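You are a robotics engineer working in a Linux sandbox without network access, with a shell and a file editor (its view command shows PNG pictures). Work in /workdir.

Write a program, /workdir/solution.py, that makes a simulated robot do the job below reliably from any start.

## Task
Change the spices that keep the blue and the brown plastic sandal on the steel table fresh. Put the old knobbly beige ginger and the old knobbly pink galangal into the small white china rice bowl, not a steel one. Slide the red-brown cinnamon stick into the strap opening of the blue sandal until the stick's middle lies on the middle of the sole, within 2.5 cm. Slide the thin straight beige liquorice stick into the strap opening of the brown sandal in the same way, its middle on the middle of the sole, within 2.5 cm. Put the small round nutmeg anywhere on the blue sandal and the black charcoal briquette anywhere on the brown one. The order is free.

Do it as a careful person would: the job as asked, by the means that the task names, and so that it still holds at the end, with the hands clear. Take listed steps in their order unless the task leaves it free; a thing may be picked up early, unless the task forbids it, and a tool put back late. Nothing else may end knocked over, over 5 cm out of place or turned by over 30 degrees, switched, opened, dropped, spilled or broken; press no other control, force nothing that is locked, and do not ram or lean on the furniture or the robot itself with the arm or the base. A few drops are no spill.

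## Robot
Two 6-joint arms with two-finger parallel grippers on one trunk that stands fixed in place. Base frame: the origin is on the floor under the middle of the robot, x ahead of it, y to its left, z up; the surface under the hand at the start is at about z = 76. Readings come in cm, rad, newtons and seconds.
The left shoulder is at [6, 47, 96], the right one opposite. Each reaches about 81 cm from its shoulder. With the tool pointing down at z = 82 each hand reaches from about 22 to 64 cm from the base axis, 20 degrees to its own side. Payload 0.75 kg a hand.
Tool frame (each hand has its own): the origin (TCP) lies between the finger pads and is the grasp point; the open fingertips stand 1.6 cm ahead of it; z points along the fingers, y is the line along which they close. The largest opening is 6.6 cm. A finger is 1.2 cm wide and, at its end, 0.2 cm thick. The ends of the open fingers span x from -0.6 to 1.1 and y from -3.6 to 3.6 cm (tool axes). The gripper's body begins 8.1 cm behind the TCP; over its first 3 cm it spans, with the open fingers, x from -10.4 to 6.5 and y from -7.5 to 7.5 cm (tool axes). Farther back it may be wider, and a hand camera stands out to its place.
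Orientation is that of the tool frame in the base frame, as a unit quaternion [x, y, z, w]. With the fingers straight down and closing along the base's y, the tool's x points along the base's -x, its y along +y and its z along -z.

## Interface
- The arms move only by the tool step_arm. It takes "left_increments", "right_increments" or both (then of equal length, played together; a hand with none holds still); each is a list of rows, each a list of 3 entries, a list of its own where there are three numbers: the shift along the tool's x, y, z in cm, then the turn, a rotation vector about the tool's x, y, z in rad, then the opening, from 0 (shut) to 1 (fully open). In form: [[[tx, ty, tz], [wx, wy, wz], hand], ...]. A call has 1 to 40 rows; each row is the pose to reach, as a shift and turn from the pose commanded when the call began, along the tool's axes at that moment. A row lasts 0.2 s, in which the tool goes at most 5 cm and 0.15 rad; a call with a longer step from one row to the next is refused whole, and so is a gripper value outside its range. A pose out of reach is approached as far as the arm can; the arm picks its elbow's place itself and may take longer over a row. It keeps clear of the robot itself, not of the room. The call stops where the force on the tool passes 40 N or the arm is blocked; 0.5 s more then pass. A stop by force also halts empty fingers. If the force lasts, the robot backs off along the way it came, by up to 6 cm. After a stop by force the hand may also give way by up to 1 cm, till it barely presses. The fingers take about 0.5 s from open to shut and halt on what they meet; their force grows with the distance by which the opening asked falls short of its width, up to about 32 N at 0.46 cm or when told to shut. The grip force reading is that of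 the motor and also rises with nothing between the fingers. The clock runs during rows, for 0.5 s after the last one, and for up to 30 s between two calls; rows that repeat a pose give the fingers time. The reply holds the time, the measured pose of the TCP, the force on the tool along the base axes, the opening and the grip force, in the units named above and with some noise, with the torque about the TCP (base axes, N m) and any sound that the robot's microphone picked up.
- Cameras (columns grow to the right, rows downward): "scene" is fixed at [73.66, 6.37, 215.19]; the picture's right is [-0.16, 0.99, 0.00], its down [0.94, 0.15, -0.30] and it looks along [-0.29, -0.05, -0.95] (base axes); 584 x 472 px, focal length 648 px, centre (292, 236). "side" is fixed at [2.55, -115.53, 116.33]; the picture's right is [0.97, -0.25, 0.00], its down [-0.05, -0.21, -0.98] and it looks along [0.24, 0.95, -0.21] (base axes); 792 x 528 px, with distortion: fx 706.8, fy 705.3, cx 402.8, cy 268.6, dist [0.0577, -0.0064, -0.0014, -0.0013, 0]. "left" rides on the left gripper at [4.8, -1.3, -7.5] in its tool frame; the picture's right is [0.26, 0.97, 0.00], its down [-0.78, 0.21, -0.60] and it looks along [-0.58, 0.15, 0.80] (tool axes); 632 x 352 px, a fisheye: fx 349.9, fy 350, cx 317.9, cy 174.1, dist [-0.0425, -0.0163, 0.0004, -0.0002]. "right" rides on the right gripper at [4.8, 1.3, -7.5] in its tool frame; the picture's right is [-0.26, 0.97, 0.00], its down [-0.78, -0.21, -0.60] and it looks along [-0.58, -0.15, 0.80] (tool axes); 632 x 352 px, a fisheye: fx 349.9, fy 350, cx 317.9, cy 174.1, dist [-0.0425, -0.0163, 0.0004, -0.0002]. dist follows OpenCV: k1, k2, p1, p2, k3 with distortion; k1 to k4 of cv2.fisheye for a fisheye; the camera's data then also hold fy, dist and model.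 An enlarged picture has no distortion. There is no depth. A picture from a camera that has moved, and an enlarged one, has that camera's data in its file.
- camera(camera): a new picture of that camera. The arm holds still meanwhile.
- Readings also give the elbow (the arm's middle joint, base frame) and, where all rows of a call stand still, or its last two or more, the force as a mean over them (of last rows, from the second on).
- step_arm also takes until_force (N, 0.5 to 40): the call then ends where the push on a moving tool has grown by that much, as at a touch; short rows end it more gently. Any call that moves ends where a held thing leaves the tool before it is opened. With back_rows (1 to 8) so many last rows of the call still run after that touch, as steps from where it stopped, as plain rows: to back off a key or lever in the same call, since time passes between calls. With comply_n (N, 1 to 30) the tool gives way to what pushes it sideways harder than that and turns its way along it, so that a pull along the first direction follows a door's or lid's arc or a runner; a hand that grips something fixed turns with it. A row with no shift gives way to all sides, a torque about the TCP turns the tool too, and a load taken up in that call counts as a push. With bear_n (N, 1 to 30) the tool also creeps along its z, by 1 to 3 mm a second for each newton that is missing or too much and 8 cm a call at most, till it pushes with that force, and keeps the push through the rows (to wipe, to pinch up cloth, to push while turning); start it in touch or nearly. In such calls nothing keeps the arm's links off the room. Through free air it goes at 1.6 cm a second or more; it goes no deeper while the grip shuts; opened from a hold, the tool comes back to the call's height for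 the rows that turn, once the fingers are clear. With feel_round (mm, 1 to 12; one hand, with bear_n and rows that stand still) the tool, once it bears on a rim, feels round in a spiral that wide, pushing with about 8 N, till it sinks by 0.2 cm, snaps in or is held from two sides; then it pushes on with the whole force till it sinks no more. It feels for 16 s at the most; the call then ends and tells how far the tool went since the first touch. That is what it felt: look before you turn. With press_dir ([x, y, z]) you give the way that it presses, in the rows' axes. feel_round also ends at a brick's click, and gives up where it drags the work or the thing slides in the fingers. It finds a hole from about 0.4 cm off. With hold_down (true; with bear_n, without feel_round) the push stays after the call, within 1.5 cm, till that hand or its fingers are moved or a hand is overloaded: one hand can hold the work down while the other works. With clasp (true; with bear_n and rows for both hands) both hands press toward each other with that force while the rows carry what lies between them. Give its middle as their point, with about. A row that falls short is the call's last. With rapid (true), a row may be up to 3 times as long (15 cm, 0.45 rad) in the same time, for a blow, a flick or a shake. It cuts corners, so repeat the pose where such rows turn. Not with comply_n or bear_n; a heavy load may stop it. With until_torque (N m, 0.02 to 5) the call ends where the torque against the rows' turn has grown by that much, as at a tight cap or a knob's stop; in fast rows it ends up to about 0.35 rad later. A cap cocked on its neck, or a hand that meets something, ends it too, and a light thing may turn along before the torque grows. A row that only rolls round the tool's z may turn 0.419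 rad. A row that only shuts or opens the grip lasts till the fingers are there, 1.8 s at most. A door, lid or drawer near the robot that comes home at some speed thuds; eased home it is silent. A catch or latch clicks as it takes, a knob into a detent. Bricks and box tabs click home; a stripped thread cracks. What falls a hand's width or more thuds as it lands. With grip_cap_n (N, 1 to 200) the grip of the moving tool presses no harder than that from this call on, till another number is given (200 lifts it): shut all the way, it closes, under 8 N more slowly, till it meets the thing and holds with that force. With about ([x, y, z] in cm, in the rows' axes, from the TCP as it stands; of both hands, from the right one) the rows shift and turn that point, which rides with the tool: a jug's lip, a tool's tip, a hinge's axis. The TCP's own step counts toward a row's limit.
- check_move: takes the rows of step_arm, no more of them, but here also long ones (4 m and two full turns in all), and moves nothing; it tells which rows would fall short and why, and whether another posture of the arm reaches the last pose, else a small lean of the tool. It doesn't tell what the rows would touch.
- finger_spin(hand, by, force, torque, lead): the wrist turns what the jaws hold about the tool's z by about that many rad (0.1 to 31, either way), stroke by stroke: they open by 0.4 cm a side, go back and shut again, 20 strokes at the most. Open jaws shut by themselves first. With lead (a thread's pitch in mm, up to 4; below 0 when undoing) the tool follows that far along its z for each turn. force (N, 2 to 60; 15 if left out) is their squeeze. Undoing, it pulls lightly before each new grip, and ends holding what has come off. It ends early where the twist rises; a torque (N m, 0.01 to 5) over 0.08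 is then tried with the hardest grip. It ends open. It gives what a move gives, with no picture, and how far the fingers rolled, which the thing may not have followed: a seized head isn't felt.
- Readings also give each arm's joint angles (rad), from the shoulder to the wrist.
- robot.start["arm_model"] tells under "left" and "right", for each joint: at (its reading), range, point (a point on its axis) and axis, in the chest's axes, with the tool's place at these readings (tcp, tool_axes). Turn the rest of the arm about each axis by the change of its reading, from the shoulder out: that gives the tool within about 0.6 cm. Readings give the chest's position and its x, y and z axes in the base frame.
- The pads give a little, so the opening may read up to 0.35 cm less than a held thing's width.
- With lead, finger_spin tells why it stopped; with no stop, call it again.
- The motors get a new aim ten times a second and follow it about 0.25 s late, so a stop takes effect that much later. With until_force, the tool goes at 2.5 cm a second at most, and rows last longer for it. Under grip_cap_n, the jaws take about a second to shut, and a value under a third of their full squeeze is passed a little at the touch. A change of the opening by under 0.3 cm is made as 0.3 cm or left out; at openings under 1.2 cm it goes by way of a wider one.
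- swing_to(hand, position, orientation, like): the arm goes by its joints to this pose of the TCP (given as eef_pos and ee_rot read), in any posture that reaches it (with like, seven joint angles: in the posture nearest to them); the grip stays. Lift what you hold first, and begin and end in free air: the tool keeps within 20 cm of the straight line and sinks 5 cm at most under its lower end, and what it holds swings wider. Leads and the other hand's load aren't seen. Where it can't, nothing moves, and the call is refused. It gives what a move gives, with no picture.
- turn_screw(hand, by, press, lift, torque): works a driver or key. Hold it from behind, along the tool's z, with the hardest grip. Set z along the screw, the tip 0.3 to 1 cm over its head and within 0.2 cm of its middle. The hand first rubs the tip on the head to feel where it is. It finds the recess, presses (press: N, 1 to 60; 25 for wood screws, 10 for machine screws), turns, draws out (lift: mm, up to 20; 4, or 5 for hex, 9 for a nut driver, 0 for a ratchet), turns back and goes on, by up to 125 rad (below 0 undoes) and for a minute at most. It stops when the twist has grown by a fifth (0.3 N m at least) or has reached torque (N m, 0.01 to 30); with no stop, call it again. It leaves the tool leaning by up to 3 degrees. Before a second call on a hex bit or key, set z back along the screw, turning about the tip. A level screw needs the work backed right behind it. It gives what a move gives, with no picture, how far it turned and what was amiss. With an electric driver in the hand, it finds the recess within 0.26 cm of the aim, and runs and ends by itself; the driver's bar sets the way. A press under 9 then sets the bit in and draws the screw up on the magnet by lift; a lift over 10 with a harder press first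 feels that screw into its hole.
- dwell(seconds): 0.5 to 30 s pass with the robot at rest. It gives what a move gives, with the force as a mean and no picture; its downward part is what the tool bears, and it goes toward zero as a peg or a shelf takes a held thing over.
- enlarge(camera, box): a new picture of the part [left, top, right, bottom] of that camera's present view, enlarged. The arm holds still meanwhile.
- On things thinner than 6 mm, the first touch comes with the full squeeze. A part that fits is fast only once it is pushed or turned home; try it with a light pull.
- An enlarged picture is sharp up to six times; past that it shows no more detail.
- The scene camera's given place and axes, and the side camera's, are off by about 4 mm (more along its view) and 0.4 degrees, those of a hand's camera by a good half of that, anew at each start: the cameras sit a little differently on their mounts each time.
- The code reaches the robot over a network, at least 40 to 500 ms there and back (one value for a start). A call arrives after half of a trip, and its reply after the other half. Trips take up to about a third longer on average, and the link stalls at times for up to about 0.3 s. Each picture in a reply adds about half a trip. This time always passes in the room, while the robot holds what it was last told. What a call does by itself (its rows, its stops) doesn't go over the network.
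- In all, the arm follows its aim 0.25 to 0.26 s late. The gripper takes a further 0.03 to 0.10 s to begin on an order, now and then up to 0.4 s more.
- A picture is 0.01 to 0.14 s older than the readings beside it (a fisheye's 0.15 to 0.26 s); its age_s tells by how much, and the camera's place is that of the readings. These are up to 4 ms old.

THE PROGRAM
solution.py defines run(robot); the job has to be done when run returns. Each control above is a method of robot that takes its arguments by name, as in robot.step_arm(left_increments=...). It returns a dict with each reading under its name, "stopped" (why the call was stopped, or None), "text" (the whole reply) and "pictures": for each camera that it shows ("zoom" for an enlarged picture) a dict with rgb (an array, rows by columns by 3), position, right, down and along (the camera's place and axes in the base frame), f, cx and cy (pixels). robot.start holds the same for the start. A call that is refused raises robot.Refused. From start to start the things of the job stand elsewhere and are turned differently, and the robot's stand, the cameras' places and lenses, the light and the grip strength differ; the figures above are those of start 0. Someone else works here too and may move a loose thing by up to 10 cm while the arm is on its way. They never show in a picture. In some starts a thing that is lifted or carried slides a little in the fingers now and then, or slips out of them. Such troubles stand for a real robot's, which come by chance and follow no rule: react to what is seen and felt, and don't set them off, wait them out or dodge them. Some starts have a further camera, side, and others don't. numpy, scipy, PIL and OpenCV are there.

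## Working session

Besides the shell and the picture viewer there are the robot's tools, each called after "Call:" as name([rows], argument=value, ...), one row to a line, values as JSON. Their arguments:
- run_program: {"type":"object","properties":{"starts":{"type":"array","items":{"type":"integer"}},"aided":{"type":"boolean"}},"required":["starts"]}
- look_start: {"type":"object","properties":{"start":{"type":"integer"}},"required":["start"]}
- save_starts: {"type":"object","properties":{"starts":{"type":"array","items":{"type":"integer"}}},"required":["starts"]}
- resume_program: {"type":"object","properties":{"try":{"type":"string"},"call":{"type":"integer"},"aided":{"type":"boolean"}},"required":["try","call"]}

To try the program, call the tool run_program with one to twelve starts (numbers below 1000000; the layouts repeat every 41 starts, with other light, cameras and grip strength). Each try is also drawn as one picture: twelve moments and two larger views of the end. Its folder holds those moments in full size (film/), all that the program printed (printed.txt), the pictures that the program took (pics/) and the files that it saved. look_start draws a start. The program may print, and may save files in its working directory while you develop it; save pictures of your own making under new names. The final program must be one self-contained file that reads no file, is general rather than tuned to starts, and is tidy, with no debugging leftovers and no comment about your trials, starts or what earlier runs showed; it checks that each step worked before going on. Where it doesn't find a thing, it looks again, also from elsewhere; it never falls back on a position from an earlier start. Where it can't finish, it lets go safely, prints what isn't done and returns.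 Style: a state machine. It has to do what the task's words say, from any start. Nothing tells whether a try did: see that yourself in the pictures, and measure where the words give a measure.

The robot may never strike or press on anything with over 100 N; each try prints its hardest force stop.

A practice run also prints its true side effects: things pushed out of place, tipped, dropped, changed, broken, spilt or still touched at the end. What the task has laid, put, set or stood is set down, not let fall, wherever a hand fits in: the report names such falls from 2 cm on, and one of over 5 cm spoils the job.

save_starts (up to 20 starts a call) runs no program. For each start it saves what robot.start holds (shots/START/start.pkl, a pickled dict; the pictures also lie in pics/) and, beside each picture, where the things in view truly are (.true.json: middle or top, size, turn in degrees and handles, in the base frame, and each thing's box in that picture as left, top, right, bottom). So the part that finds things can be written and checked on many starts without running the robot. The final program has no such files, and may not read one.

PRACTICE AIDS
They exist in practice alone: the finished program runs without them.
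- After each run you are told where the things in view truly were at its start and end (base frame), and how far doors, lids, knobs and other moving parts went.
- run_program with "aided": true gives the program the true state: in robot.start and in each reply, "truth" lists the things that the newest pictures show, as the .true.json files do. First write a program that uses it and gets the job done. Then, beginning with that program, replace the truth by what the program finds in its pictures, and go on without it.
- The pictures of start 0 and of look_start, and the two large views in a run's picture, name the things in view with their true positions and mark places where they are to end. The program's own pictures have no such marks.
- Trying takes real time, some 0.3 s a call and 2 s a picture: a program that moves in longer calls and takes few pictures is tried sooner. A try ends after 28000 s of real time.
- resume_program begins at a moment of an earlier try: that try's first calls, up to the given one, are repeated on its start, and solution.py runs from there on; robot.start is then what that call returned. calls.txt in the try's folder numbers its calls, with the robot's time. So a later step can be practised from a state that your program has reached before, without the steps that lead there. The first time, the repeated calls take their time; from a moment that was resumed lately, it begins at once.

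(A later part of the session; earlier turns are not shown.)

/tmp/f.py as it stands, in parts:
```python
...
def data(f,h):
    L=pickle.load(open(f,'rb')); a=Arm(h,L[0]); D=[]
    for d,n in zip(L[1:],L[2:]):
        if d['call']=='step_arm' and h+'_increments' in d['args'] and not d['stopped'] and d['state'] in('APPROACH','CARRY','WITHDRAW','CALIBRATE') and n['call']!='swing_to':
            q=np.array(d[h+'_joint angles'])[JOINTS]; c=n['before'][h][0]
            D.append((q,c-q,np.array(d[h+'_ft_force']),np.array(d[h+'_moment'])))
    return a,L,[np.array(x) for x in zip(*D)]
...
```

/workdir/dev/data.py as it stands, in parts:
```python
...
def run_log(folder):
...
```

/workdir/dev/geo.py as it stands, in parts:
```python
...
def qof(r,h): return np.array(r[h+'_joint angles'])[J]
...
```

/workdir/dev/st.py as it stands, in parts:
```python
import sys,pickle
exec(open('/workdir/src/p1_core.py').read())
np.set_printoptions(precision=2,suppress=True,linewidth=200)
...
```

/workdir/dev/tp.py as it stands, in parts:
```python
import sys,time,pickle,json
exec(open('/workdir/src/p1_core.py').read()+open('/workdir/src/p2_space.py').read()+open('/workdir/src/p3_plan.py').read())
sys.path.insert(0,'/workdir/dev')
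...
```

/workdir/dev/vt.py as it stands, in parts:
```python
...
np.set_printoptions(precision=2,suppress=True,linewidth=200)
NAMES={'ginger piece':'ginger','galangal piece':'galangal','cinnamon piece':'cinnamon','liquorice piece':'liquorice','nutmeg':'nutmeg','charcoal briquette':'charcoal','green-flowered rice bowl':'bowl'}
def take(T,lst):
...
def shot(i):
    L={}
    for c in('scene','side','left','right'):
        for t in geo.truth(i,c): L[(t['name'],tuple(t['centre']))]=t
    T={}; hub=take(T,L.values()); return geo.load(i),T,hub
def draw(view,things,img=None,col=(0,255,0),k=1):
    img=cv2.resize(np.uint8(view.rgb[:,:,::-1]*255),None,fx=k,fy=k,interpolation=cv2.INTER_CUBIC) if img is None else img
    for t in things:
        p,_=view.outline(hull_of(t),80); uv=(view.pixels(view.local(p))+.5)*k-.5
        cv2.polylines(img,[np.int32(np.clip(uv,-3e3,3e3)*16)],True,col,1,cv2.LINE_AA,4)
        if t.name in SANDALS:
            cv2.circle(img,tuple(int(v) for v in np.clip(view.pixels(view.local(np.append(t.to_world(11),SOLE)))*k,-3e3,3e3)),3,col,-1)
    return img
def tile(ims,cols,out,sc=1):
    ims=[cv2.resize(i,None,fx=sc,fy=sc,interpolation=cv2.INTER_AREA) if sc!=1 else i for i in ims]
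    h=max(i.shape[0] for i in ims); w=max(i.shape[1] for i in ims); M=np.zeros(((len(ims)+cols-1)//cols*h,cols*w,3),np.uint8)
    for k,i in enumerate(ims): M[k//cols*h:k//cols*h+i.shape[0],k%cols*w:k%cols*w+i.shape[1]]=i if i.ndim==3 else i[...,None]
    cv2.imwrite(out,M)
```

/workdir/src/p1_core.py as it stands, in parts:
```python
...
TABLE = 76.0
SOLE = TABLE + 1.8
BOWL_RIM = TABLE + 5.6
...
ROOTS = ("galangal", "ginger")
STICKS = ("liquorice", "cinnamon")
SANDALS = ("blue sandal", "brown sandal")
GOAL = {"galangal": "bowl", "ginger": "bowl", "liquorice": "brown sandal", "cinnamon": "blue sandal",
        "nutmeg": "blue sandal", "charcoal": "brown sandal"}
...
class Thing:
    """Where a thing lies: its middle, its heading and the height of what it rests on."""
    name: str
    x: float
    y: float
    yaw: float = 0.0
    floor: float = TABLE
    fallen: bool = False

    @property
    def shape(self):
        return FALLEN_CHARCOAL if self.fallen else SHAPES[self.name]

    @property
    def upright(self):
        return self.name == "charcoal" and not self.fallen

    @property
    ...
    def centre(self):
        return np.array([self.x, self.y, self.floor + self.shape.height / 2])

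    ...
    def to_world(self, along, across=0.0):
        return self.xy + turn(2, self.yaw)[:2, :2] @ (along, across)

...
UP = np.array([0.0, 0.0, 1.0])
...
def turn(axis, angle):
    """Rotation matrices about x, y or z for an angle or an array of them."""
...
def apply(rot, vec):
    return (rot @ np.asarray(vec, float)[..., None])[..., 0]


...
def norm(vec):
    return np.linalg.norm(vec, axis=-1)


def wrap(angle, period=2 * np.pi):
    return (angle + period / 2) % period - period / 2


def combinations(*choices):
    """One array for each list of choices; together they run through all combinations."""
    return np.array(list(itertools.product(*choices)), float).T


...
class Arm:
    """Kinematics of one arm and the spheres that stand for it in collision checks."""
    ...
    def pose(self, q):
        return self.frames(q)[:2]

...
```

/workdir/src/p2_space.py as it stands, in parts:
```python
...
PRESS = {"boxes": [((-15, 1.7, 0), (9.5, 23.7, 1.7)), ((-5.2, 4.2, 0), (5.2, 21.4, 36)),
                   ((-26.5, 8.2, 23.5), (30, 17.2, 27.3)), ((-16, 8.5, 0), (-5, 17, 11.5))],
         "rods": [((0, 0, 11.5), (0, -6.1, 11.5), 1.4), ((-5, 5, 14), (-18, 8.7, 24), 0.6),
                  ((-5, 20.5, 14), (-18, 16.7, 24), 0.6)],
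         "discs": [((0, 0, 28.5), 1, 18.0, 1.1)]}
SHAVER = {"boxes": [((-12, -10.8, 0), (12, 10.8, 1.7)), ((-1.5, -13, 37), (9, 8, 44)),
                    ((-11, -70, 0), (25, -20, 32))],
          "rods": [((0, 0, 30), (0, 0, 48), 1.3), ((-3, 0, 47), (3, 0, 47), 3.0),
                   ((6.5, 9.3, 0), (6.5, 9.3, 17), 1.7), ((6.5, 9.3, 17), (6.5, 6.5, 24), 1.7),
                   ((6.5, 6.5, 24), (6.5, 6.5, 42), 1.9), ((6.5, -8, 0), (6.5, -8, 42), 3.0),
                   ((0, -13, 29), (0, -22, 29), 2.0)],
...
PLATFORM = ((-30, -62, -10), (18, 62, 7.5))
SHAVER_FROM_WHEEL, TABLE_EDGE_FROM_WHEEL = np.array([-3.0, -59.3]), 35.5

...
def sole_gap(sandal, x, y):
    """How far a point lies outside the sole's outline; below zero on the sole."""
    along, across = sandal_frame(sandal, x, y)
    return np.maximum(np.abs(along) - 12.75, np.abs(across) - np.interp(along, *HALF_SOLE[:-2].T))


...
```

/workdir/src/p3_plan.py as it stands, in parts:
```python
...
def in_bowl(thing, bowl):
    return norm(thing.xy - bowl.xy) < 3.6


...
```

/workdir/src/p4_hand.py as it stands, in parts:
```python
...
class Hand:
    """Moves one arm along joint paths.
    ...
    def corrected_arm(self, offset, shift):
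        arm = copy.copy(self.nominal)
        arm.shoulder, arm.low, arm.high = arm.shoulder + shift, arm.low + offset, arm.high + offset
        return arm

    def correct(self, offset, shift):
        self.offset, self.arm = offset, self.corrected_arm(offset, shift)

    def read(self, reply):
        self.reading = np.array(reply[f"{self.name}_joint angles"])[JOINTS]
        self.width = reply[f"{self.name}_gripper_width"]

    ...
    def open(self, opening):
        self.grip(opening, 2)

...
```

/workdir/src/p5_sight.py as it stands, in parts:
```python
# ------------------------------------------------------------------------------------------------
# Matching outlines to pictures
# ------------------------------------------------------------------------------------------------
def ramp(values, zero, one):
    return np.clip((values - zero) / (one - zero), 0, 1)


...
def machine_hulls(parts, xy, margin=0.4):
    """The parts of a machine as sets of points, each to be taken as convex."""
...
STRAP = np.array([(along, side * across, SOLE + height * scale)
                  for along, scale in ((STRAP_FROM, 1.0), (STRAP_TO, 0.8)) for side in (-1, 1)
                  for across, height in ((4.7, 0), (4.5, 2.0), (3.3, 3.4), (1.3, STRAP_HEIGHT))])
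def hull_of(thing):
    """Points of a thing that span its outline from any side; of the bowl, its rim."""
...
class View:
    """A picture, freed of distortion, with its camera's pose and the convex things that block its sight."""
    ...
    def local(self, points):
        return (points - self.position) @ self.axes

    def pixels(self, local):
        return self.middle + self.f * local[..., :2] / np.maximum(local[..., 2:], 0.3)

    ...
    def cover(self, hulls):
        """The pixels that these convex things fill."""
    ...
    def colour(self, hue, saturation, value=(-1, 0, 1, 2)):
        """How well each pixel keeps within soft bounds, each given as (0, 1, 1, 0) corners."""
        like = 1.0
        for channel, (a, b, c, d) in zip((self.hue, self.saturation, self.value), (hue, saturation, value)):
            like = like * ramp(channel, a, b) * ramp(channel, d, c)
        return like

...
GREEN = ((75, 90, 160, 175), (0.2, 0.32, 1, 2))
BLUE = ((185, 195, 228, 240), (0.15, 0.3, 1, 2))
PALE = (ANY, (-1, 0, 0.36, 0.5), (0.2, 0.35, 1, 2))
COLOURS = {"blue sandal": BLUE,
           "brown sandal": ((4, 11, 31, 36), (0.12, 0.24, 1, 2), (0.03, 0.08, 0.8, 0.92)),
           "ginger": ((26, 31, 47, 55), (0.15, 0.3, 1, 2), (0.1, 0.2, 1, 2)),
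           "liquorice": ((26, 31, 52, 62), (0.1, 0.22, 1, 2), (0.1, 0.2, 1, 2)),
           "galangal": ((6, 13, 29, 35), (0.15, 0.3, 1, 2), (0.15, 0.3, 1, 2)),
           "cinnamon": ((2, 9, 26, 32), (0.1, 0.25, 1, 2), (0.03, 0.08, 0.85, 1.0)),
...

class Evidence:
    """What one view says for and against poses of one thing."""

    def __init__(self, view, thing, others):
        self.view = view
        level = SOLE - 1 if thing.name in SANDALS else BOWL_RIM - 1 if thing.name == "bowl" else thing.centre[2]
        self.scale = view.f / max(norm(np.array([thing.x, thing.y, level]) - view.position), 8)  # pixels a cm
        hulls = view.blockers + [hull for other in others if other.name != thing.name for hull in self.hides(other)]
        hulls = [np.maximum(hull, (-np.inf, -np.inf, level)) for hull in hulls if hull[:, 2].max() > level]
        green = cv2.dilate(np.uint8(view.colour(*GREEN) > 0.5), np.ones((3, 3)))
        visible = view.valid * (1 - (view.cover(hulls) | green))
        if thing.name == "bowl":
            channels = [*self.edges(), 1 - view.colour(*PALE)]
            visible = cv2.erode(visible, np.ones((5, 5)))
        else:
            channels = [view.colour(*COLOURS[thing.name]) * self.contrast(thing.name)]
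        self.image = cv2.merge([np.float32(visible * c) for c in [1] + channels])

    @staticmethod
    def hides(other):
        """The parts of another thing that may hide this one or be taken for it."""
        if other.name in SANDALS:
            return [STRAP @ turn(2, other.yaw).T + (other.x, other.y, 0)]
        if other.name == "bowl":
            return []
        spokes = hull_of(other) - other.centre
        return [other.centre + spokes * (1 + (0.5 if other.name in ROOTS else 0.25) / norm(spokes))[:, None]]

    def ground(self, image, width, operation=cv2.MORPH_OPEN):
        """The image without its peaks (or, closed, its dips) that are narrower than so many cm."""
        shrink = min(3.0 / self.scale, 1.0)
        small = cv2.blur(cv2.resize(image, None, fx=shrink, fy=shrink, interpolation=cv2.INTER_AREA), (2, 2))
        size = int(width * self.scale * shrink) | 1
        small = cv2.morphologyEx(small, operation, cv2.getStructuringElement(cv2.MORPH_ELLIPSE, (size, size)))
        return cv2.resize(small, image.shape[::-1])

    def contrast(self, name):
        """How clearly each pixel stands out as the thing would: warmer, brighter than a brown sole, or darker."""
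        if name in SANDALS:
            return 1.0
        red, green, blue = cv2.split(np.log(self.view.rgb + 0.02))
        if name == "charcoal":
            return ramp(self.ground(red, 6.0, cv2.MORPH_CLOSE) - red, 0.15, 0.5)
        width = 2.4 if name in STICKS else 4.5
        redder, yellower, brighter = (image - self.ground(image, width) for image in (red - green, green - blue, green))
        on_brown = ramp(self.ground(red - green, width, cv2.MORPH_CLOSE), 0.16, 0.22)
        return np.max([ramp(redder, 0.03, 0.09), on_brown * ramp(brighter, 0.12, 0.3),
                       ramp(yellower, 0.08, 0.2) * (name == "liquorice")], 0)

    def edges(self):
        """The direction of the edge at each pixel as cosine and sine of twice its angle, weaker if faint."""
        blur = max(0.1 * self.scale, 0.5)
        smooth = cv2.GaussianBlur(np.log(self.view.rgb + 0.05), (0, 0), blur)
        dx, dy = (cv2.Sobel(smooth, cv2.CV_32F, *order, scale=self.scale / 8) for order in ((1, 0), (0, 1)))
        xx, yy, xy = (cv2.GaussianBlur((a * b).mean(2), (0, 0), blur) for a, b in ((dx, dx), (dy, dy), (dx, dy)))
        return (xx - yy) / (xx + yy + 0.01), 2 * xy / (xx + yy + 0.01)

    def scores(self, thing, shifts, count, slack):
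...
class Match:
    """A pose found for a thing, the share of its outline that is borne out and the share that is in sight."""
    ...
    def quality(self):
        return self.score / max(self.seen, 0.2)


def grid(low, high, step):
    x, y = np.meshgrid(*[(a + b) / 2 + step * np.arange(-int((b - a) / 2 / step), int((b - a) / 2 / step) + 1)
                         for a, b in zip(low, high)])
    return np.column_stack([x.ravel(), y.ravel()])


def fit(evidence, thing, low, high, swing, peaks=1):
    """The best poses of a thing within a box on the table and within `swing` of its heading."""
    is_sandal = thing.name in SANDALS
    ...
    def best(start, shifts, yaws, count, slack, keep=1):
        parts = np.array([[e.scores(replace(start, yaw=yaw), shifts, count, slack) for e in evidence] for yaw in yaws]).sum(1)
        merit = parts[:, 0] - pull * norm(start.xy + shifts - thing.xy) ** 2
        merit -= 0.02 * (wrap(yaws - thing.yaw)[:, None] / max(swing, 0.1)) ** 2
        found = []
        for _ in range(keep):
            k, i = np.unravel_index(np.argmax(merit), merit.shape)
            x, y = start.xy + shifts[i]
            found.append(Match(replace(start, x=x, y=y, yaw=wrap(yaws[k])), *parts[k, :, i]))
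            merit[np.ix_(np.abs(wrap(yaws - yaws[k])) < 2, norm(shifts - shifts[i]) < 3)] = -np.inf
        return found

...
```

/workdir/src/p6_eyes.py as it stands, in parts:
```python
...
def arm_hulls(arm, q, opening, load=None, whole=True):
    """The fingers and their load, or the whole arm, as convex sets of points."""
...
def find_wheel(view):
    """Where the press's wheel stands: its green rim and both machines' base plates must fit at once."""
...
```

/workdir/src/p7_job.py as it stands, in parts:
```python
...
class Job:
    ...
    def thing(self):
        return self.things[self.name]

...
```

```bash
cd /workdir && cat > /tmp/t4.py <<'E'
exec(open('/workdir/dev/vt.py').read())
ims=[]
ORDER=SANDALS+('bowl',)+ROOTS+('charcoal',)+STICKS+('nutmeg',)
for i,n in [a.split(':') for a in sys.argv[1:]]:
    n=[k for k in COLOURS|{'bowl':0} if k.startswith(n)][0]
    s,T,hub=shot(int(i)); v=View(s['pictures']['scene']); w,sc=find_wheel(v)
    v.blockers=machine_hulls(dict(PRESS,discs=[]),w)+machine_hulls(SHAVER,w+SHAVER_FROM_WHEEL)
    for h in('left','right'): v.blockers+=arm_hulls(Arm(h,s),geo.qof(s,h),6.6)
    F=[]
    for k in ORDER[:ORDER.index(n)]: F.append(fit([Evidence(v,T[k],F)],T[k],T[k].xy-2,T[k].xy+2,.2)[0].thing)
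    t=replace(T[n],x=w[0]-10,y=w[1]-25,yaw=0)
    e=Evidence(v,t,F)
    ms=[m for m in fit([e],t,w+(-35,-69),w+(26,23),np.pi,3) if norm(m.thing.xy-T[n].xy)>4][:1]; t=ms[0].thing; k=3
    u,vv=np.int32(v.pixels(v.local(np.append(t.xy,78)))); crop=lambda im:cv2.getRectSubPix(im,(240,240),(float(u*k),float(vv*k)))
    L=e.image[...,1]; A=crop(draw(v,[m.thing for m in ms],k=k))
    B=crop(cv2.resize(np.uint8(np.dstack([np.abs(L)*255,np.abs(L)*255,np.abs(L)*255+(1-e.image[...,0])*90])),None,fx=k,fy=k))
    cv2.putText(B,'%s %s %.2f'%(i,n,ms[0].score),(3,15),0,.5,(0,255,255)); ims+=[A,B]
tile(ims,8,'/workdir/view/a.png')
E
python3 /tmp/t4.py 7:gal 10:gal 20:gal 24:gin 21:gin 21:liq 26:liq 30:liq 17:cin 16:nut 26:nut 28:nut 9:cha 6:cha 12:bow 24:liq
```

```text
(no output)
```

View /workdir/view/a.png

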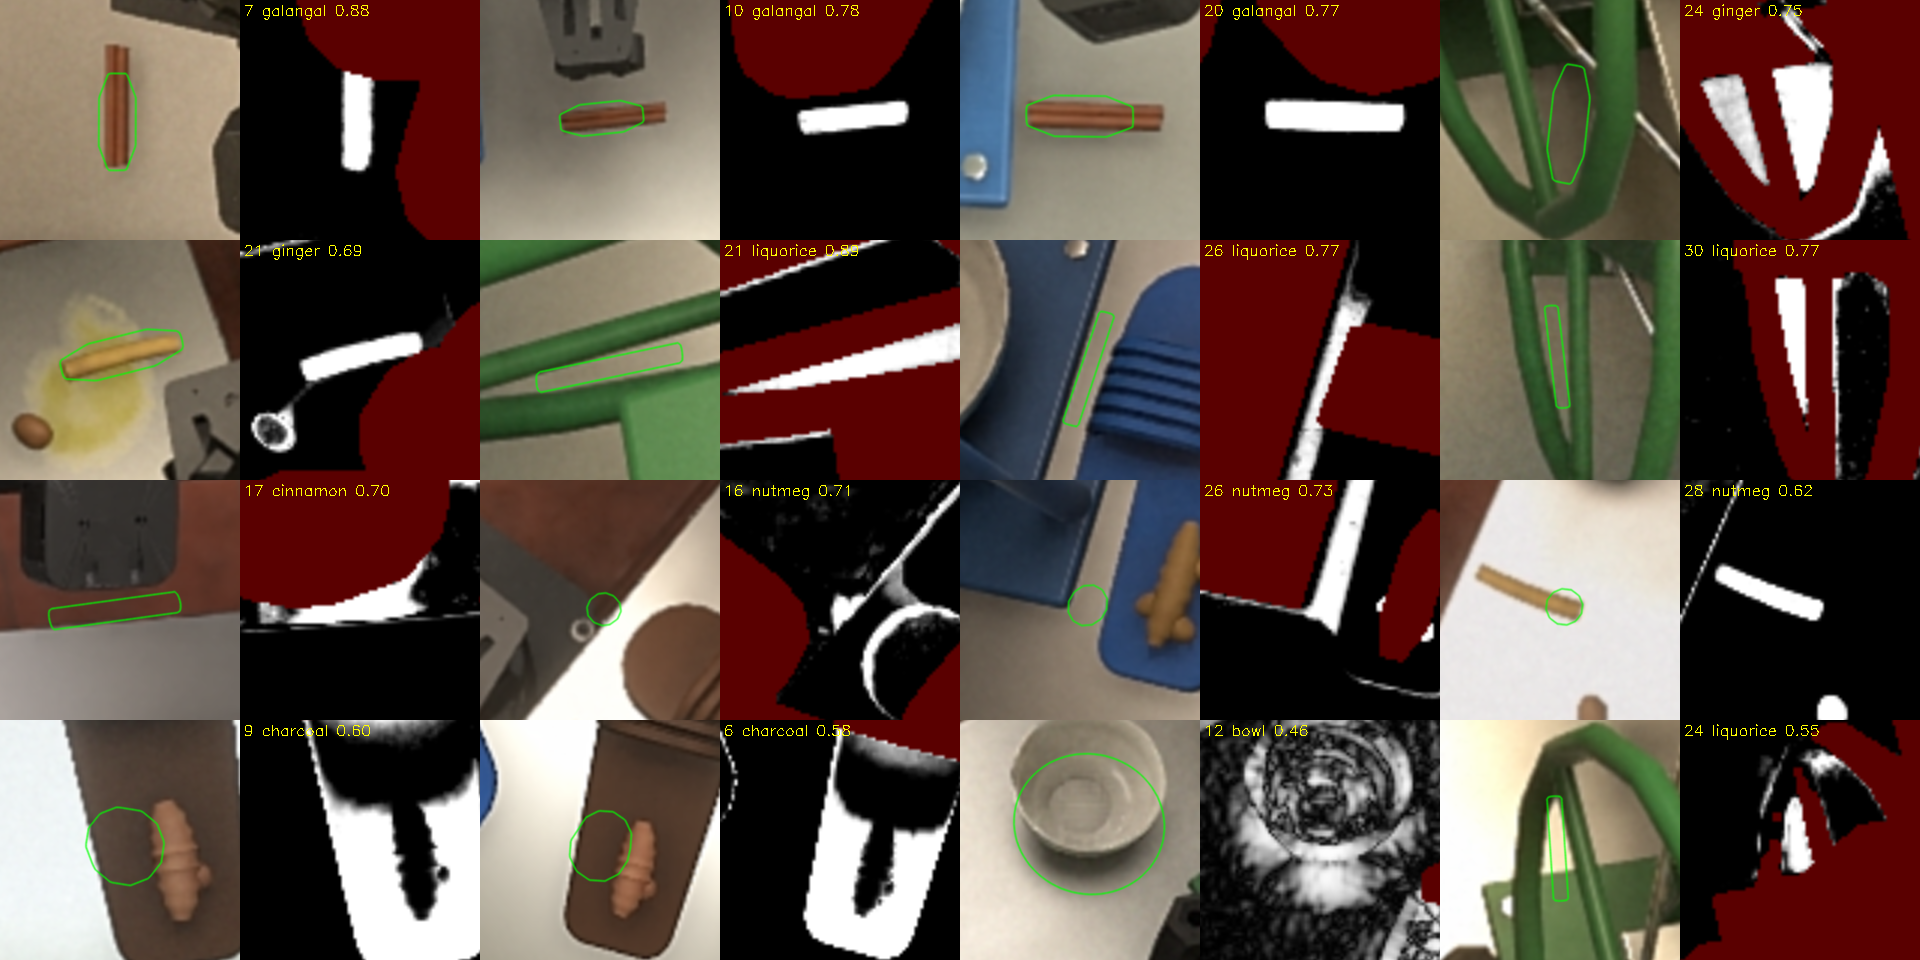

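```bash
cd /workdir && python3 - <<'E'
s=open('src/p5_sight.py').read()
a=s.index('    def contrast(self'); b=s.index('    def edges(self')
s=s[:a]+'''    def contrast(self, name):
        """How clearly each pixel stands out as the thing would: warmer, brighter than a brown sole, or darker."""
        if name in SANDALS:
            return 1.0
        view = self.view
        if name == "charcoal":
            red = np.log(view.rgb[..., 0] + 0.02)
            brown = ramp(view.hue, 33, 28) * ramp(view.value * view.saturation, 0.06, 0.1)
            return ramp(self.ground(red, 6.0, cv2.MORPH_CLOSE) - red, 0.15, 0.5) * (1 - brown)
        cool = cv2.dilate(np.uint8(view.colour(*COOL) > 0.5), np.ones((5, 5))) > 0
        steel = view.rgb[(view.colour(*PALE) > 0.9) & (view.value < 0.9) & (view.hue < 90)]
        steel = np.median(steel, 0) if len(steel) else np.full(3, 0.5, np.float32)
        here, around = (np.log(rgb + 0.02) @ np.float32([[1, 0, 0], [-1, 1, 1], [0, -1, 0]])
                        for rgb in (view.rgb, np.where(cool[..., None], steel, view.rgb)))
        width = 2.4 if name in STICKS else 4.5
        redder, yellower, brighter = (here[..., k] - self.ground(around[..., k], width) for k in range(3))
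        on_brown = ramp(self.ground(around[..., 0], width, cv2.MORPH_CLOSE), 0.16, 0.22)
        return np.max([ramp(redder, 0.03, 0.09), on_brown * ramp(brighter, 0.12, 0.3),
                       ramp(yellower, 0.08, 0.2) * (name == "liquorice")], 0)

'''+s[b:]
s=s.replace("PALE = (","COOL = ((65, 75, 260, 270), (0.1, 0.2, 1, 2))\nPALE = (")
s=s.replace("""        smooth = cv2.GaussianBlur(np.log(self.view.rgb + 0.05), (0, 0), blur)
""","""        light = np.log(self.view.rgb + 0.05)
        smooth = cv2.GaussianBlur(light, (0, 0), blur) - cv2.GaussianBlur(light, (0, 0), 4 * blur)
""")
open('src/p5_sight.py','w').write(s)
s=open('src/p1_core.py').read()
s=s.replace('''    """Where a thing lies: its middle, its heading and the height of what it rests on."""''','''    """Where a thing lies: its middle, its heading and the height of what it rests on.

    A thing that is only expected there, and was not seen there yet, is not `sure`."""''')
s=s.replace("    fallen: bool = False\n","    fallen: bool = False\n    sure: bool = True\n")
open('src/p1_core.py','w').write(s)
s=open('src/p2_space.py').read()
s=s.replace("np.array([-3.0, -59.3]), 35.5","np.array([-3.0, -59.3]), 35.0")
open('src/p2_space.py','w').write(s)
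E
cat >> src/p6_eyes.py <<'E'


def floor_under(thing, things):
    """The height of what bears a thing at this spot: the bowl, a sole or the table."""
    for other in things:
        if other.name == "bowl" and in_bowl(thing, other):
            return TABLE + 1.3
        if other.name in SANDALS and sole_gap(other, thing.x, thing.y) < 0:
            return SOLE
    return TABLE


def landmarks(thing):
    if thing.name in SANDALS:
        return np.array([(*thing.to_world(along), SOLE) for along in (-8, 8)])
    return np.array([(thing.x, thing.y, BOWL_RIM) if thing.name == "bowl" else thing.centre])


class Eyes:
    """Takes the pictures, finds the things in them and ties each hand's camera to the scene camera."""

    ORDER = SANDALS + ("bowl",) + STICKS + ROOTS + ("charcoal", "nutmeg")
    DOUBT = np.append(np.radians([0.5, 0.6, 0.6, 2.5, 2.5, 2.5]), [1.0, 1.0, 0.4])  # joint offsets, shift

    def __init__(self, robot, hands):
        self.robot, self.hands = robot, hands
        self.wheel, self.machines, self.loads = None, [], {}
        self.sightings = {name: [] for name in hands}

    def find_machines(self):
        """Tells whether one of the cameras shows where the machines stand."""
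        for camera in ("scene", "scene", "left", "right"):
            wheel, score = find_wheel(View(self.robot.camera(camera=camera)["pictures"][camera]))
            if score > 0.15:
                self.wheel = wheel
                self.machines = machine_hulls(dict(PRESS, discs=[]), wheel) + machine_hulls(SHAVER, wheel + SHAVER_FROM_WHEEL)
                return True
        return False

    def blockers(self, looking=None):
        return self.machines + [hull for name, hand in self.hands.items() for hull in
                                arm_hulls(hand.arm, hand.q, hand.width, self.loads.get(name), hand is not looking)]

    def scene(self, box=None):
        """A view from the scene camera, or an enlarged part of it, without the floor before the table."""
        picture = self.robot.camera(camera="scene")["pictures"]["scene"] if box is None \
            else self.robot.enlarge(camera="scene", box=box)["pictures"]["zoom"]
        view = View(picture, self.blockers())
        view.valid *= 1 - view.cover([combinations((-60, self.wheel[0] - TABLE_EDGE_FROM_WHEEL), (-150, 150), [TABLE]).T])
        return view

    def zoom(self, view, thing):
        """An enlarged view round a thing in a view from the scene camera."""
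        size = np.array(view.valid.shape[::-1])
        corner = np.clip(view.pixels(view.local(landmarks(thing).mean(0))) - size / 6, 0, size - size // 3).astype(int)
        return self.scene([*map(int, corner), *map(int, corner + size // 3)])

    def from_hand(self, hand):
        """A view from a hand's camera, placed by that hand's corrected joint angles."""
        view = View(self.robot.camera(camera=hand.name)["pictures"][hand.name])
        pos, rot = hand.nominal.pose(hand.reading)
        view.mount = (view.position - pos) @ rot, rot.T @ view.axes
        self.place_view(view, hand)
        return view

    def place_view(self, view, hand):
        pos, rot = hand.pose
        view.position, view.axes, view.blockers = pos + rot @ view.mount[0], rot @ view.mount[1], self.blockers(hand)

    @staticmethod
    def near(views, thing, others, reach=2.5, swing=0.4):
        """The best match for a thing close to where it is thought to be."""
        return fit([Evidence(view, thing, others) for view in views], thing, thing.xy - reach, thing.xy + reach, swing)[0]

    def anywhere(self, views, name, others):
        """The best match for a thing on the whole table."""
        low, high = self.wheel + (0.5 - TABLE_EDGE_FROM_WHEEL, -72), self.wheel + (26, 24)
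        matches = []
        for fallen in (False, True)[:1 + (name == "charcoal")]:
            guess = Thing(name, *(low + high) / 2, fallen=fallen)
            for match in fit([Evidence(view, guess, others) for view in views], guess, low, high, np.pi, 3):
                if name in GOAL and match.score > 0.1:
                    match = self.near(views, replace(match.thing, floor=floor_under(match.thing, others)), others, 1.8)
                matches.append(match)
        return max(matches, key=lambda m: m.score - 0.1 * m.thing.fallen)

    def survey(self, known, view=None):
        """All things that the scene camera (or this view) shows, and those known to lie where it cannot see."""
        zooms, view = view is None, view or self.scene()
        found, close = {}, {}
        for name in filter(known.__contains__, self.ORDER):
            close[name] = match = self.near([view], known[name], {**known, **found}.values())
            if match.found and norm(match.thing.xy - known[name].xy) < 1.0:
                found[name] = match.thing
        for name in self.ORDER:
            if name not in found:
                match = self.anywhere([view], name, found.values())
                if name in close and close[name].score + 0.15 > match.score:
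                    match = close[name]
                if zooms and not match.found and match.score > 0.1:
                    match = self.near([self.zoom(view, match.thing)], match.thing, found.values(), 1.8)
                if match.found:
                    found[name] = match.thing
                elif name in known and known[name].sure and not close[name].refutes:
                    found[name] = known[name]
        return found

    def calibrate(self, hand, things):
        """Corrects a hand by where its camera sees the things that the scene camera has found."""
        view, earlier = self.from_hand(hand), self.sightings[hand.name]
        for reach in (4.5, 1.5):
            seen, sightings = [], []
            for name in filter(things.__contains__, self.ORDER):
                match = self.near([view], things[name], seen, reach, 0.2)
                if match.found:
                    seen.append(match.thing)
                if match.found and match.seen > 0.65:
                    rays = view.local(landmarks(match.thing)) @ view.mount[1].T
                    sightings += [(hand.reading, view.mount[0], ray / norm(ray), mark)
                                  for ray, mark in zip(rays, landmarks(things[name]))]
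            self.sightings[hand.name] = earlier + sightings
            self.adjust(hand)
            self.place_view(view, hand)
        return view

    def adjust(self, hand):
        """The small joint offsets and the shift of an arm that best explain all of its sightings."""
        if not self.sightings[hand.name]:
            return
        readings, eyes, rays, marks = map(np.array, zip(*self.sightings[hand.name]))

        def errors(values):
            pos, rot = hand.corrected_arm(values[:6], values[6:]).pose(readings + values[:6])
            offs = marks - pos - apply(rot, eyes)
            misses = np.cross(offs, apply(rot, rays)) / (0.15 + 0.005 * norm(offs))[:, None]
            return np.append(misses / (1 + norm(misses)[:, None] ** 2 / 4) ** 0.25, values / self.DOUBT)

        values = least_squares(errors, np.zeros(9), x_scale=self.DOUBT).x
        hand.correct(values[:6], values[6:])
E
python3 - <<'E'
s=open('/workdir/src/p5_sight.py').read()
s=s.replace('''        return self.score / max(self.seen, 0.2)
''','''        return self.score / max(self.seen, 0.2)

    @property
    def found(self):
        return self.quality > 0.5 and self.score > 0.22

    @property
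    def refutes(self):
        """Whether enough of the spot is in sight to say that the thing is not there."""
        return self.seen > 0.35 and self.quality < 0.25
''')
s=s.replace("Match(replace(start, x=x, y=y, yaw=wrap(yaws[k]))","Match(replace(start, x=x, y=y, yaw=wrap(yaws[k]), sure=True)")
open('/workdir/src/p5_sight.py','w').write(s)
E
cat > dev/rp.py <<'E'
"""Replays a recorded run's pictures through Eyes."""
exec(open('/workdir/dev/vt.py').read())
class Stub:
    def __init__(s,L): s.start=L[0]; s.pic=None
    def camera(s,camera): return {'pictures':{camera:data.rgb(s.pic)}}
    def enlarge(s,camera,box):
        p=data.rgb(s.pic); k=p['rgb'].shape[1]/(box[2]-box[0])
        return {'pictures':{'zoom':dict(p,rgb=cv2.resize(p['rgb'][box[1]:box[3],box[0]:box[2]],None,fx=k,fy=k),f=p['f']*k,cx=(p['cx']-box[0])*k,cy=(p['cy']-box[1])*k)}}
def replay(folder):
    L=data.run_log(folder); rob=Stub(L); hands={n:Hand(rob,n) for n in('left','right')}; eyes=Eyes(rob,hands); T={}; take(T,L[0]['truth'])
    rob.pic=L[0]['pictures']['scene']; eyes.find_machines()
    for d in L[1:]:
        if 'left_joint angles' in d:
            for h in hands.values(): h.read(d)
        if d.get('truth'): take(T,d['truth'])
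        if d['call']=='camera':
            rob.pic=d['pictures'][d['args']['camera']]
            yield d,eyes,hands,T
RUNS=sorted(glob.glob('/workdir/runs/00[568]_start*'))
E
cat > /tmp/t5.py <<'E'
exec(open('/workdir/dev/rp.py').read())
for f in RUNS[int(sys.argv[1])::2]:
    K={}; out=''; t0=time.time()
    for d,eyes,hands,T in replay(f):
        if d['args']['camera']!='scene': continue
        if d['name'] and d['name'] in K: K[d['name']]=replace(Thing(**d['things'][d['name']]),sure=False); 
        if d['name'] in K and len(K)>2 and 'md' in dir(): K[d['name']]=replace(K[d['name']],x=K[d['name']].x+md[0],y=K[d['name']].y+md[1])
        K=eyes.survey(K)
        md=np.median([K[n].xy-T[n].xy for n in K],0); o=''
        for n in T:
            if n not in K: o+=' MISS '+n[:3]+('(bowl)' if n in ROOTS and in_bowl(T[n],T['bowl']) else ''); continue
            e=norm(K[n].xy-T[n].xy-md); y=np.degrees(abs(wrap(K[n].yaw-T[n].yaw,2*np.pi if n in SANDALS else np.pi)))*(n not in('bowl','nutmeg','charcoal'))
            if e>.6 or y>6 or K[n].fallen!=T[n].fallen: o+=' %s%s %.1f/%d'%(n[:3],'(bowl)' if n in ROOTS and in_bowl(T[n],T['bowl']) else '',e,y)
        out+=' |'+o
    print(f[-11:],out,'%.0fs'%(time.time()-t0),flush=True)
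E
python3 /tmp/t5.py 0 > /tmp/o1 2>&1 & python3 /tmp/t5.py 1 > /tmp/o2 2>&1; wait; cat /tmp/o1 /tmp/o2
```

```text
/005_start0  | | | | gal(bowl) 47.3/19 | gal(bowl) 47.3/19 | gal(bowl) 1.3/69 | gin(bowl) 0.9/5 gal(bowl) 1.3/67 | gin(bowl) 0.9/11 gal(bowl) 1.0/56 MISS cha 22s
/005_start2  | | | gal(bowl) 41.7/50 | gal(bowl) 41.7/50 cin 41.3/41 | | | cha 0.7/0 21s
006_start10  | MISS bow | MISS bow | | gal(bowl) 0.8/11 | | | | | | | liq 0.3/6 | | | 24s
006_start20  | MISS bow | MISS bow | MISS bow | | | | | 18s
/006_start4  | MISS bow | gal(bowl) 0.7/0 | | gin(bowl) 0.7/1 gal(bowl) 63.6/67 | gal(bowl) 63.7/67 | gal(bowl) 36.3/49 | gal(bowl) 36.4/49 | gin(bowl) 0.6/1 gal(bowl) 35.3/41 22s
/006_start7  | gal 38.3/0 | bow 0.6/0 | gin(bowl) 0.3/7 gal(bowl) 67.7/24 | gin(bowl) 0.3/6 bow 0.6/0 gal(bowl) 67.7/24 | gin(bowl) 0.3/7 gal(bowl) 67.7/24 cin 67.5/31 | gin(bowl) 1.3/13 gal(bowl) 67.6/24 cin 67.7/30 | gin(bowl) 0.5/7 gal(bowl) 67.6/24 cin 67.7/29 | gin(bowl) 0.5/6 gal(bowl) 68.1/19 | gal(bowl) 0.6/13 | gin(bowl) 0.5/6 gal(bowl) 0.5/13 | gin(bowl) 0.3/8 bow 0.6/0 gal(bowl) 0.7/10 MISS cha 29s
008_start10  | MISS bow | MISS bow | | gal(bowl) 48.6/10 | gal(bowl) 48.6/10 | gal(bowl) 48.6/10 | gal(bowl) 48.6/10 | gal(bowl) 48.6/10 | gal(bowl) 48.6/10 | gal(bowl) 48.6/10 | | | gal(bowl) 0.3/10 41s
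008_start22  | | gal(bowl) 0.6/5 | gal(bowl) 66.3/42 | gal(bowl) 66.3/42 | gal(bowl) 0.4/21 | gin(bowl) 0.8/7 gal(bowl) 0.6/20 | gin(bowl) 0.9/8 gal(bowl) 0.6/17 cha 1.0/0 23s
/005_start1  | | bow 0.6/0 | bow 0.6/0 gal(bowl) 41.5/56 | bow 0.6/0 gal(bowl) 41.5/56 cin 40.6/72 | bow 0.6/0 gal(bowl) 0.1/13 | gal(bowl) 0.1/13 | gal(bowl) 0.1/11 21s
/005_start3  | | | | gin(bowl) 0.7/4 | gin(bowl) 0.7/4 | gin(bowl) 0.8/6 | gin(bowl) 0.7/4 | gin(bowl) 0.7/4 | gin(bowl) 0.6/4 | gin(bowl) 0.7/4 gal(bowl) 0.3/6 | gin(bowl) 0.7/4 gal(bowl) 0.3/6 19s
006_start13  | | | | | gin(bowl) 1.2/0 gal(bowl) 0.7/5 | gin(bowl) 1.1/0 gal(bowl) 0.8/11 | gin(bowl) 1.1/0 gal(bowl) 0.7/11 | gin(bowl) 1.1/0 gal(bowl) 0.7/11 | gin(bowl) 1.1/0 gal(bowl) 0.7/11 | gin(bowl) 1.2/0 gal(bowl) 0.7/11 | gin(bowl) 1.1/0 gal(bowl) 0.7/11 | gin(bowl) 1.2/0 gal(bowl) 0.8/11 | gin(bowl) 1.2/0 gal(bowl) 0.8/11 22s
/006_start3  | | | | | gal(bowl) 0.3/6 | gal(bowl) 0.3/6 | gin(bowl) 38.6/72 gal(bowl) 55.4/18 | gal(bowl) 55.5/18 cin 57.2/35 | gal(bowl) 55.6/18 cin 57.2/34 | gin(bowl) 0.3/6 gal(bowl) 55.9/13 MISS cin | gal(bowl) 0.3/6 | gal(bowl) 0.4/10 | gin(bowl) 33.8/18 gal(bowl) 0.5/10 40s
/006_start5  | | MISS gal | MISS gal | MISS gal | gin(bowl) 0.5/8 MISS gal | gin(bowl) 0.5/10 MISS gal | gin(bowl) 0.6/7 MISS gal | gin(bowl) 0.7/7 MISS gal | gin(bowl) 0.6/7 MISS gal | gin(bowl) 0.6/8 MISS gal | gin(bowl) 0.6/6 MISS gal | gin(bowl) 0.6/9 MISS gal | gin(bowl) 0.6/8 MISS gal | gin(bowl) 0.6/9 MISS gal | gin(bowl) 0.6/7 gal 10.4/15 44s
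/006_start8  | | | gin(bowl) 0.7/0 gal(bowl) 0.7/3 | gin(bowl) 0.6/0 | gin(bowl) 0.7/2 | gin(bowl) 0.7/0 | gin(bowl) 0.6/2 | gin(bowl) 0.7/0 | gin(bowl) 0.7/2 | 16s
008_start20  | MISS bow | MISS bow | MISS bow | | | | gin(bowl) 0.8/12 | gal(bowl) 0.4/9 17s
```

```bash
cd /workdir && cat > /tmp/t6.py <<'E'
exec(open('/workdir/dev/rp.py').read())
ims=[]
def panel(v,t,others,label):
    e=Evidence(v,t,others); m=fit([e],t,t.xy-1.5,t.xy+1.5,.4)[0]; k=3
    u,vv=np.int32(v.pixels(v.local(landmarks(t).mean(0)))); crop=lambda im:cv2.getRectSubPix(im,(240,240),(float(u*k),float(vv*k)))
    L=np.hypot(e.image[...,1],e.image[...,2]) if t.name=='bowl' else e.image[...,1]; A=crop(draw(v,[m.thing],k=k))
    B=crop(cv2.resize(np.uint8(np.dstack([np.abs(L)*255,np.abs(L)*255,np.abs(L)*255+(1-e.image[...,0])*90])),None,fx=k,fy=k))
    cv2.putText(B,'%s %.2f/%.2f'%(label,m.score,m.seen),(3,15),0,.5,(0,255,255)); ims.extend([A,B])
for r,idx,n,mode in [a.split(':') for a in sys.argv[1:]]:
    n=[k for k in COLOURS|{'bowl':0} if k.startswith(n)][0]; c=-1
    for d,eyes,hands,T in replay([f for f in RUNS if f.endswith(r)][0]):
        if d['args']['camera']!='scene': continue
        c+=1
        if c==int(idx):
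            v=eyes.scene(); F=[]
            for k in Eyes.ORDER:
                if k!=n: F.append(eyes.near([v],T[k],F,2).thing)
            t=T[n] if mode=='t' else eyes.anywhere([v],n,F).thing
            panel(v,t,F,r[-3:]+' '+n[:3]); break
tile(ims,8,'/workdir/view/a.png')
E
python3 /tmp/t6.py 5_start0:4:gal:t 5_start0:4:gal:f 5_start2:3:gal:t 5_start2:3:gal:f 6_start4:3:gal:t 6_start4:3:gal:f 6_start7:0:gal:t 6_start7:0:gal:f 6_start10:0:bow:t 6_start20:0:bow:t 6_start4:0:bow:t 5_start0:8:cha:t 6_start7:10:cha:t 6_start5:3:gal:t 6_start3:6:gin:t 6_start3:6:gin:f
```

```text
(no output)
```

View /workdir/view/a.png

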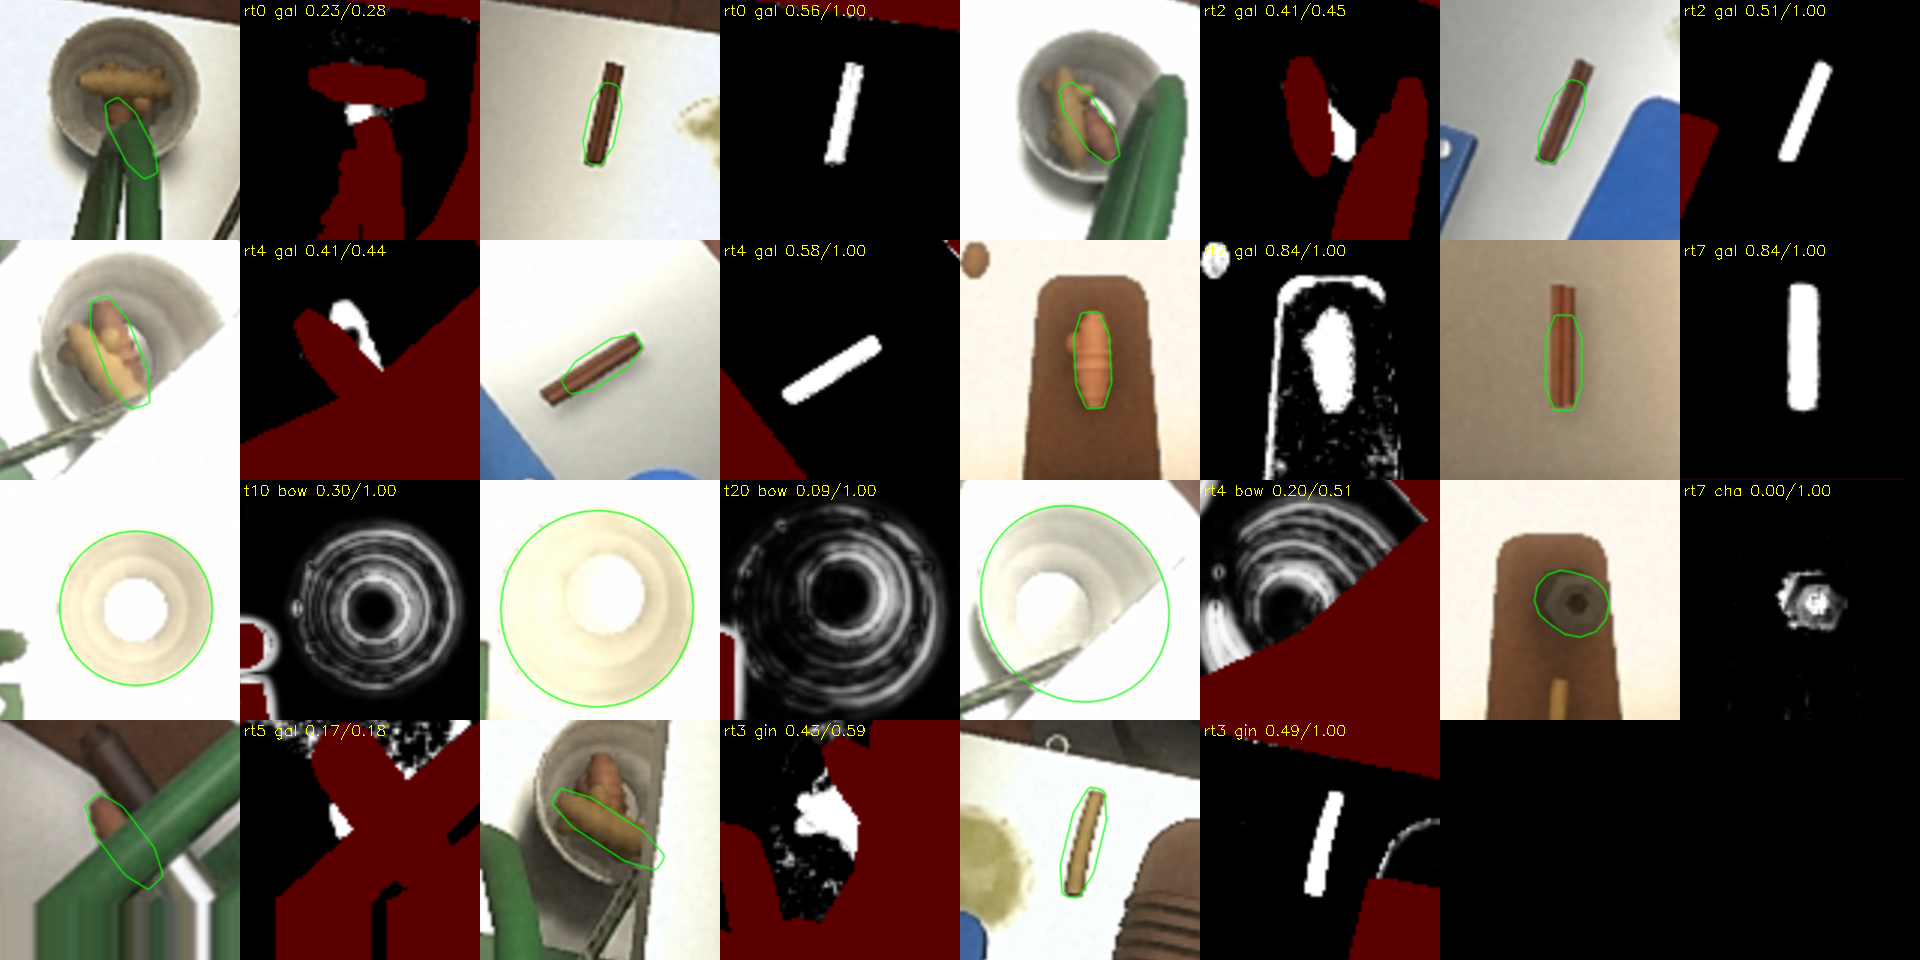

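```bash
cd /workdir && python3 - <<'E'
s=open('src/p5_sight.py').read()
a=s.index('class Evidence:'); b=s.index('    def ground(self')
s=s[:a]+'''class Evidence:
    """What one view says for and against poses of one thing."""

    def __init__(self, view, thing, others):
        self.view, others = view, {other.name: other for other in others if other.name != thing.name}
        level = SOLE - 1 if thing.name in SANDALS else BOWL_RIM - 1 if thing.name == "bowl" else thing.centre[2]
        self.scale = view.f / max(norm(np.array([thing.x, thing.y, level]) - view.position), 8)  # pixels a cm
        hulls = view.blockers + [STRAP @ turn(2, s.yaw).T + (s.x, s.y, 0) for s in others.values() if s.name in SANDALS]
        hulls = [np.maximum(hull, (-np.inf, -np.inf, level)) for hull in hulls if hull[:, 2].max() > level]
        hulls += [self.halo(other) for other in others.values() if other.name in GOAL]
        green = cv2.dilate(np.uint8(view.colour(*GREEN) > 0.5), np.ones((3, 3)))
        visible = view.valid * (1 - (view.cover(hulls) | green))
        if thing.name == "bowl":
            channels = [*self.edges(), 1 - view.colour(*PALE)]
            visible = cv2.erode(visible, np.ones((5, 5)))
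        else:
            contrast = 1.0 if thing.name in SANDALS else self.warmer(thing.name) if thing.name != "charcoal" \\
                else self.darker(others.get("brown sandal"))
            channels = [view.colour(*COLOURS[thing.name]) * contrast]
        self.image = cv2.merge([np.float32(visible * c) for c in [1] + channels])

    @staticmethod
    def halo(thing):
        """A thing with a margin, so that nothing of it is taken for another one."""
        spokes = hull_of(thing) - thing.centre
        return thing.centre + spokes * (1 + (0.5 if thing.name in ROOTS else 0.3) / norm(spokes))[:, None] \\
            + 0.25 * np.sign(spokes @ np.cross(UP, thing.axis))[:, None] * np.cross(UP, thing.axis)

'''+s[b:]
a=s.index('    def contrast(self'); b=s.index('        cool = cv2.dilate')
s=s[:a]+'''    def darker(self, sandal):
        """How clearly each pixel is darker than the table round it, or greyer than the brown sandal."""
        red, green, _ = cv2.split(np.log(self.view.rgb + 0.02))
        darker = ramp(self.ground(red, 6.0, cv2.MORPH_CLOSE) - red, 0.15, 0.5)
        sole = self.view.cover([hull_of(sandal)] if sandal else []) > 0
        brown = (red - green)[sole & (self.view.colour(*COLOURS["brown sandal"]) > 0.5)]
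        if len(brown) < 50:
            return darker * ramp(red - green, 0.3, 0.2)
        return np.maximum(darker, sole) * ramp(np.median(brown) - red + green, 0.05, 0.12)

    def warmer(self, name):
        """How clearly each pixel is warmer in colour than what lies round it, or brighter than a brown sole."""
        view = self.view
'''+s[b:]
s=s.replace("(xx - yy) / (xx + yy + 0.01), 2 * xy / (xx + yy + 0.01)","(xx - yy) / (xx + yy + 0.0005), 2 * xy / (xx + yy + 0.0005)")
open('src/p5_sight.py','w').write(s)
E
sed -i 's/if e>.6 or y>6 or K\[n\].fallen!=T\[n\].fallen:/if (e>1.6 if n in ROOTS and in_bowl(T[n],T["bowl"]) else e>.6 or y>6) or K[n].fallen!=T[n].fallen:/' /tmp/t5.py
python3 /tmp/t5.py 0 > /tmp/o1 2>&1 & python3 /tmp/t5.py 1 > /tmp/o2 2>&1; wait; cat /tmp/o1 /tmp/o2
```

```text
/005_start0  | bow 0.7/0 | | | bow 1.0/0 | | | | gal(bowl) 23.1/32 22s
/005_start2  | | | gal(bowl) 2.2/6 | bow 0.7/0 | bow 0.7/0 | bow 0.8/0 | bow 0.7/0 16s
006_start10  | | | | | | | | | | | liq 0.4/6 | | | 25s
006_start20  | | bow 0.8/0 | bow 0.8/0 | | | | | 18s
/006_start4  | | bow 0.7/0 | | MISS gin(bowl) bow 0.6/0 | | | | 22s
/006_start7  | | bow 0.6/0 | bow 0.8/0 | bow 1.3/0 | bow 1.2/0 | bow 0.9/0 | bow 1.0/0 | bow 1.1/0 | bow 1.1/0 | bow 0.9/0 | bow 1.1/0 18s
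008_start10  | | | | | | | | | | | | | 21s
008_start22  | | | gal(bowl) 2.2/2 | gal(bowl) 2.3/1 | | | 18s
/005_start1  | bow 0.8/0 | bow 0.7/0 | bow 0.7/0 | bow 0.8/0 | bow 1.0/0 | bow 0.9/0 | bow 0.9/0 16s
/005_start3  | | | | bow 0.8/0 | | | | | | | 19s
006_start13  | | | | | | | | | | | | | 22s
/006_start3  | | | bow 30.0/0 | bow 30.0/0 | bow 30.0/0 | bow 30.0/0 | bow 30.1/0 | bow 30.1/0 | bow 30.0/0 | bow 30.0/0 | bow 30.1/0 | bow 30.0/0 | bow 30.0/0 33s
/006_start5  | bow 0.9/0 | bow 1.0/0 | bow 1.0/0 MISS gal | bow 1.0/0 gal 2.7/83 | bow 0.8/0 gal 2.7/85 | bow 1.0/0 gal 2.7/83 cin 0.6/0 | bow 1.0/0 gal 2.6/86 | bow 1.1/0 gal 3.0/79 | bow 1.0/0 gal 3.1/67 | bow 1.0/0 gal 3.1/68 | bow 1.0/0 gal 3.1/69 | bow 1.0/0 gal 3.0/67 | bow 1.0/0 gal 3.0/68 | bow 1.0/0 gal 3.1/65 | bow 1.1/0 gal 10.4/14 nut 31.3/0 32s
/006_start8  | | | | | | | | | | 17s
008_start20  | | | bow 0.8/0 | | | | | 17s
```

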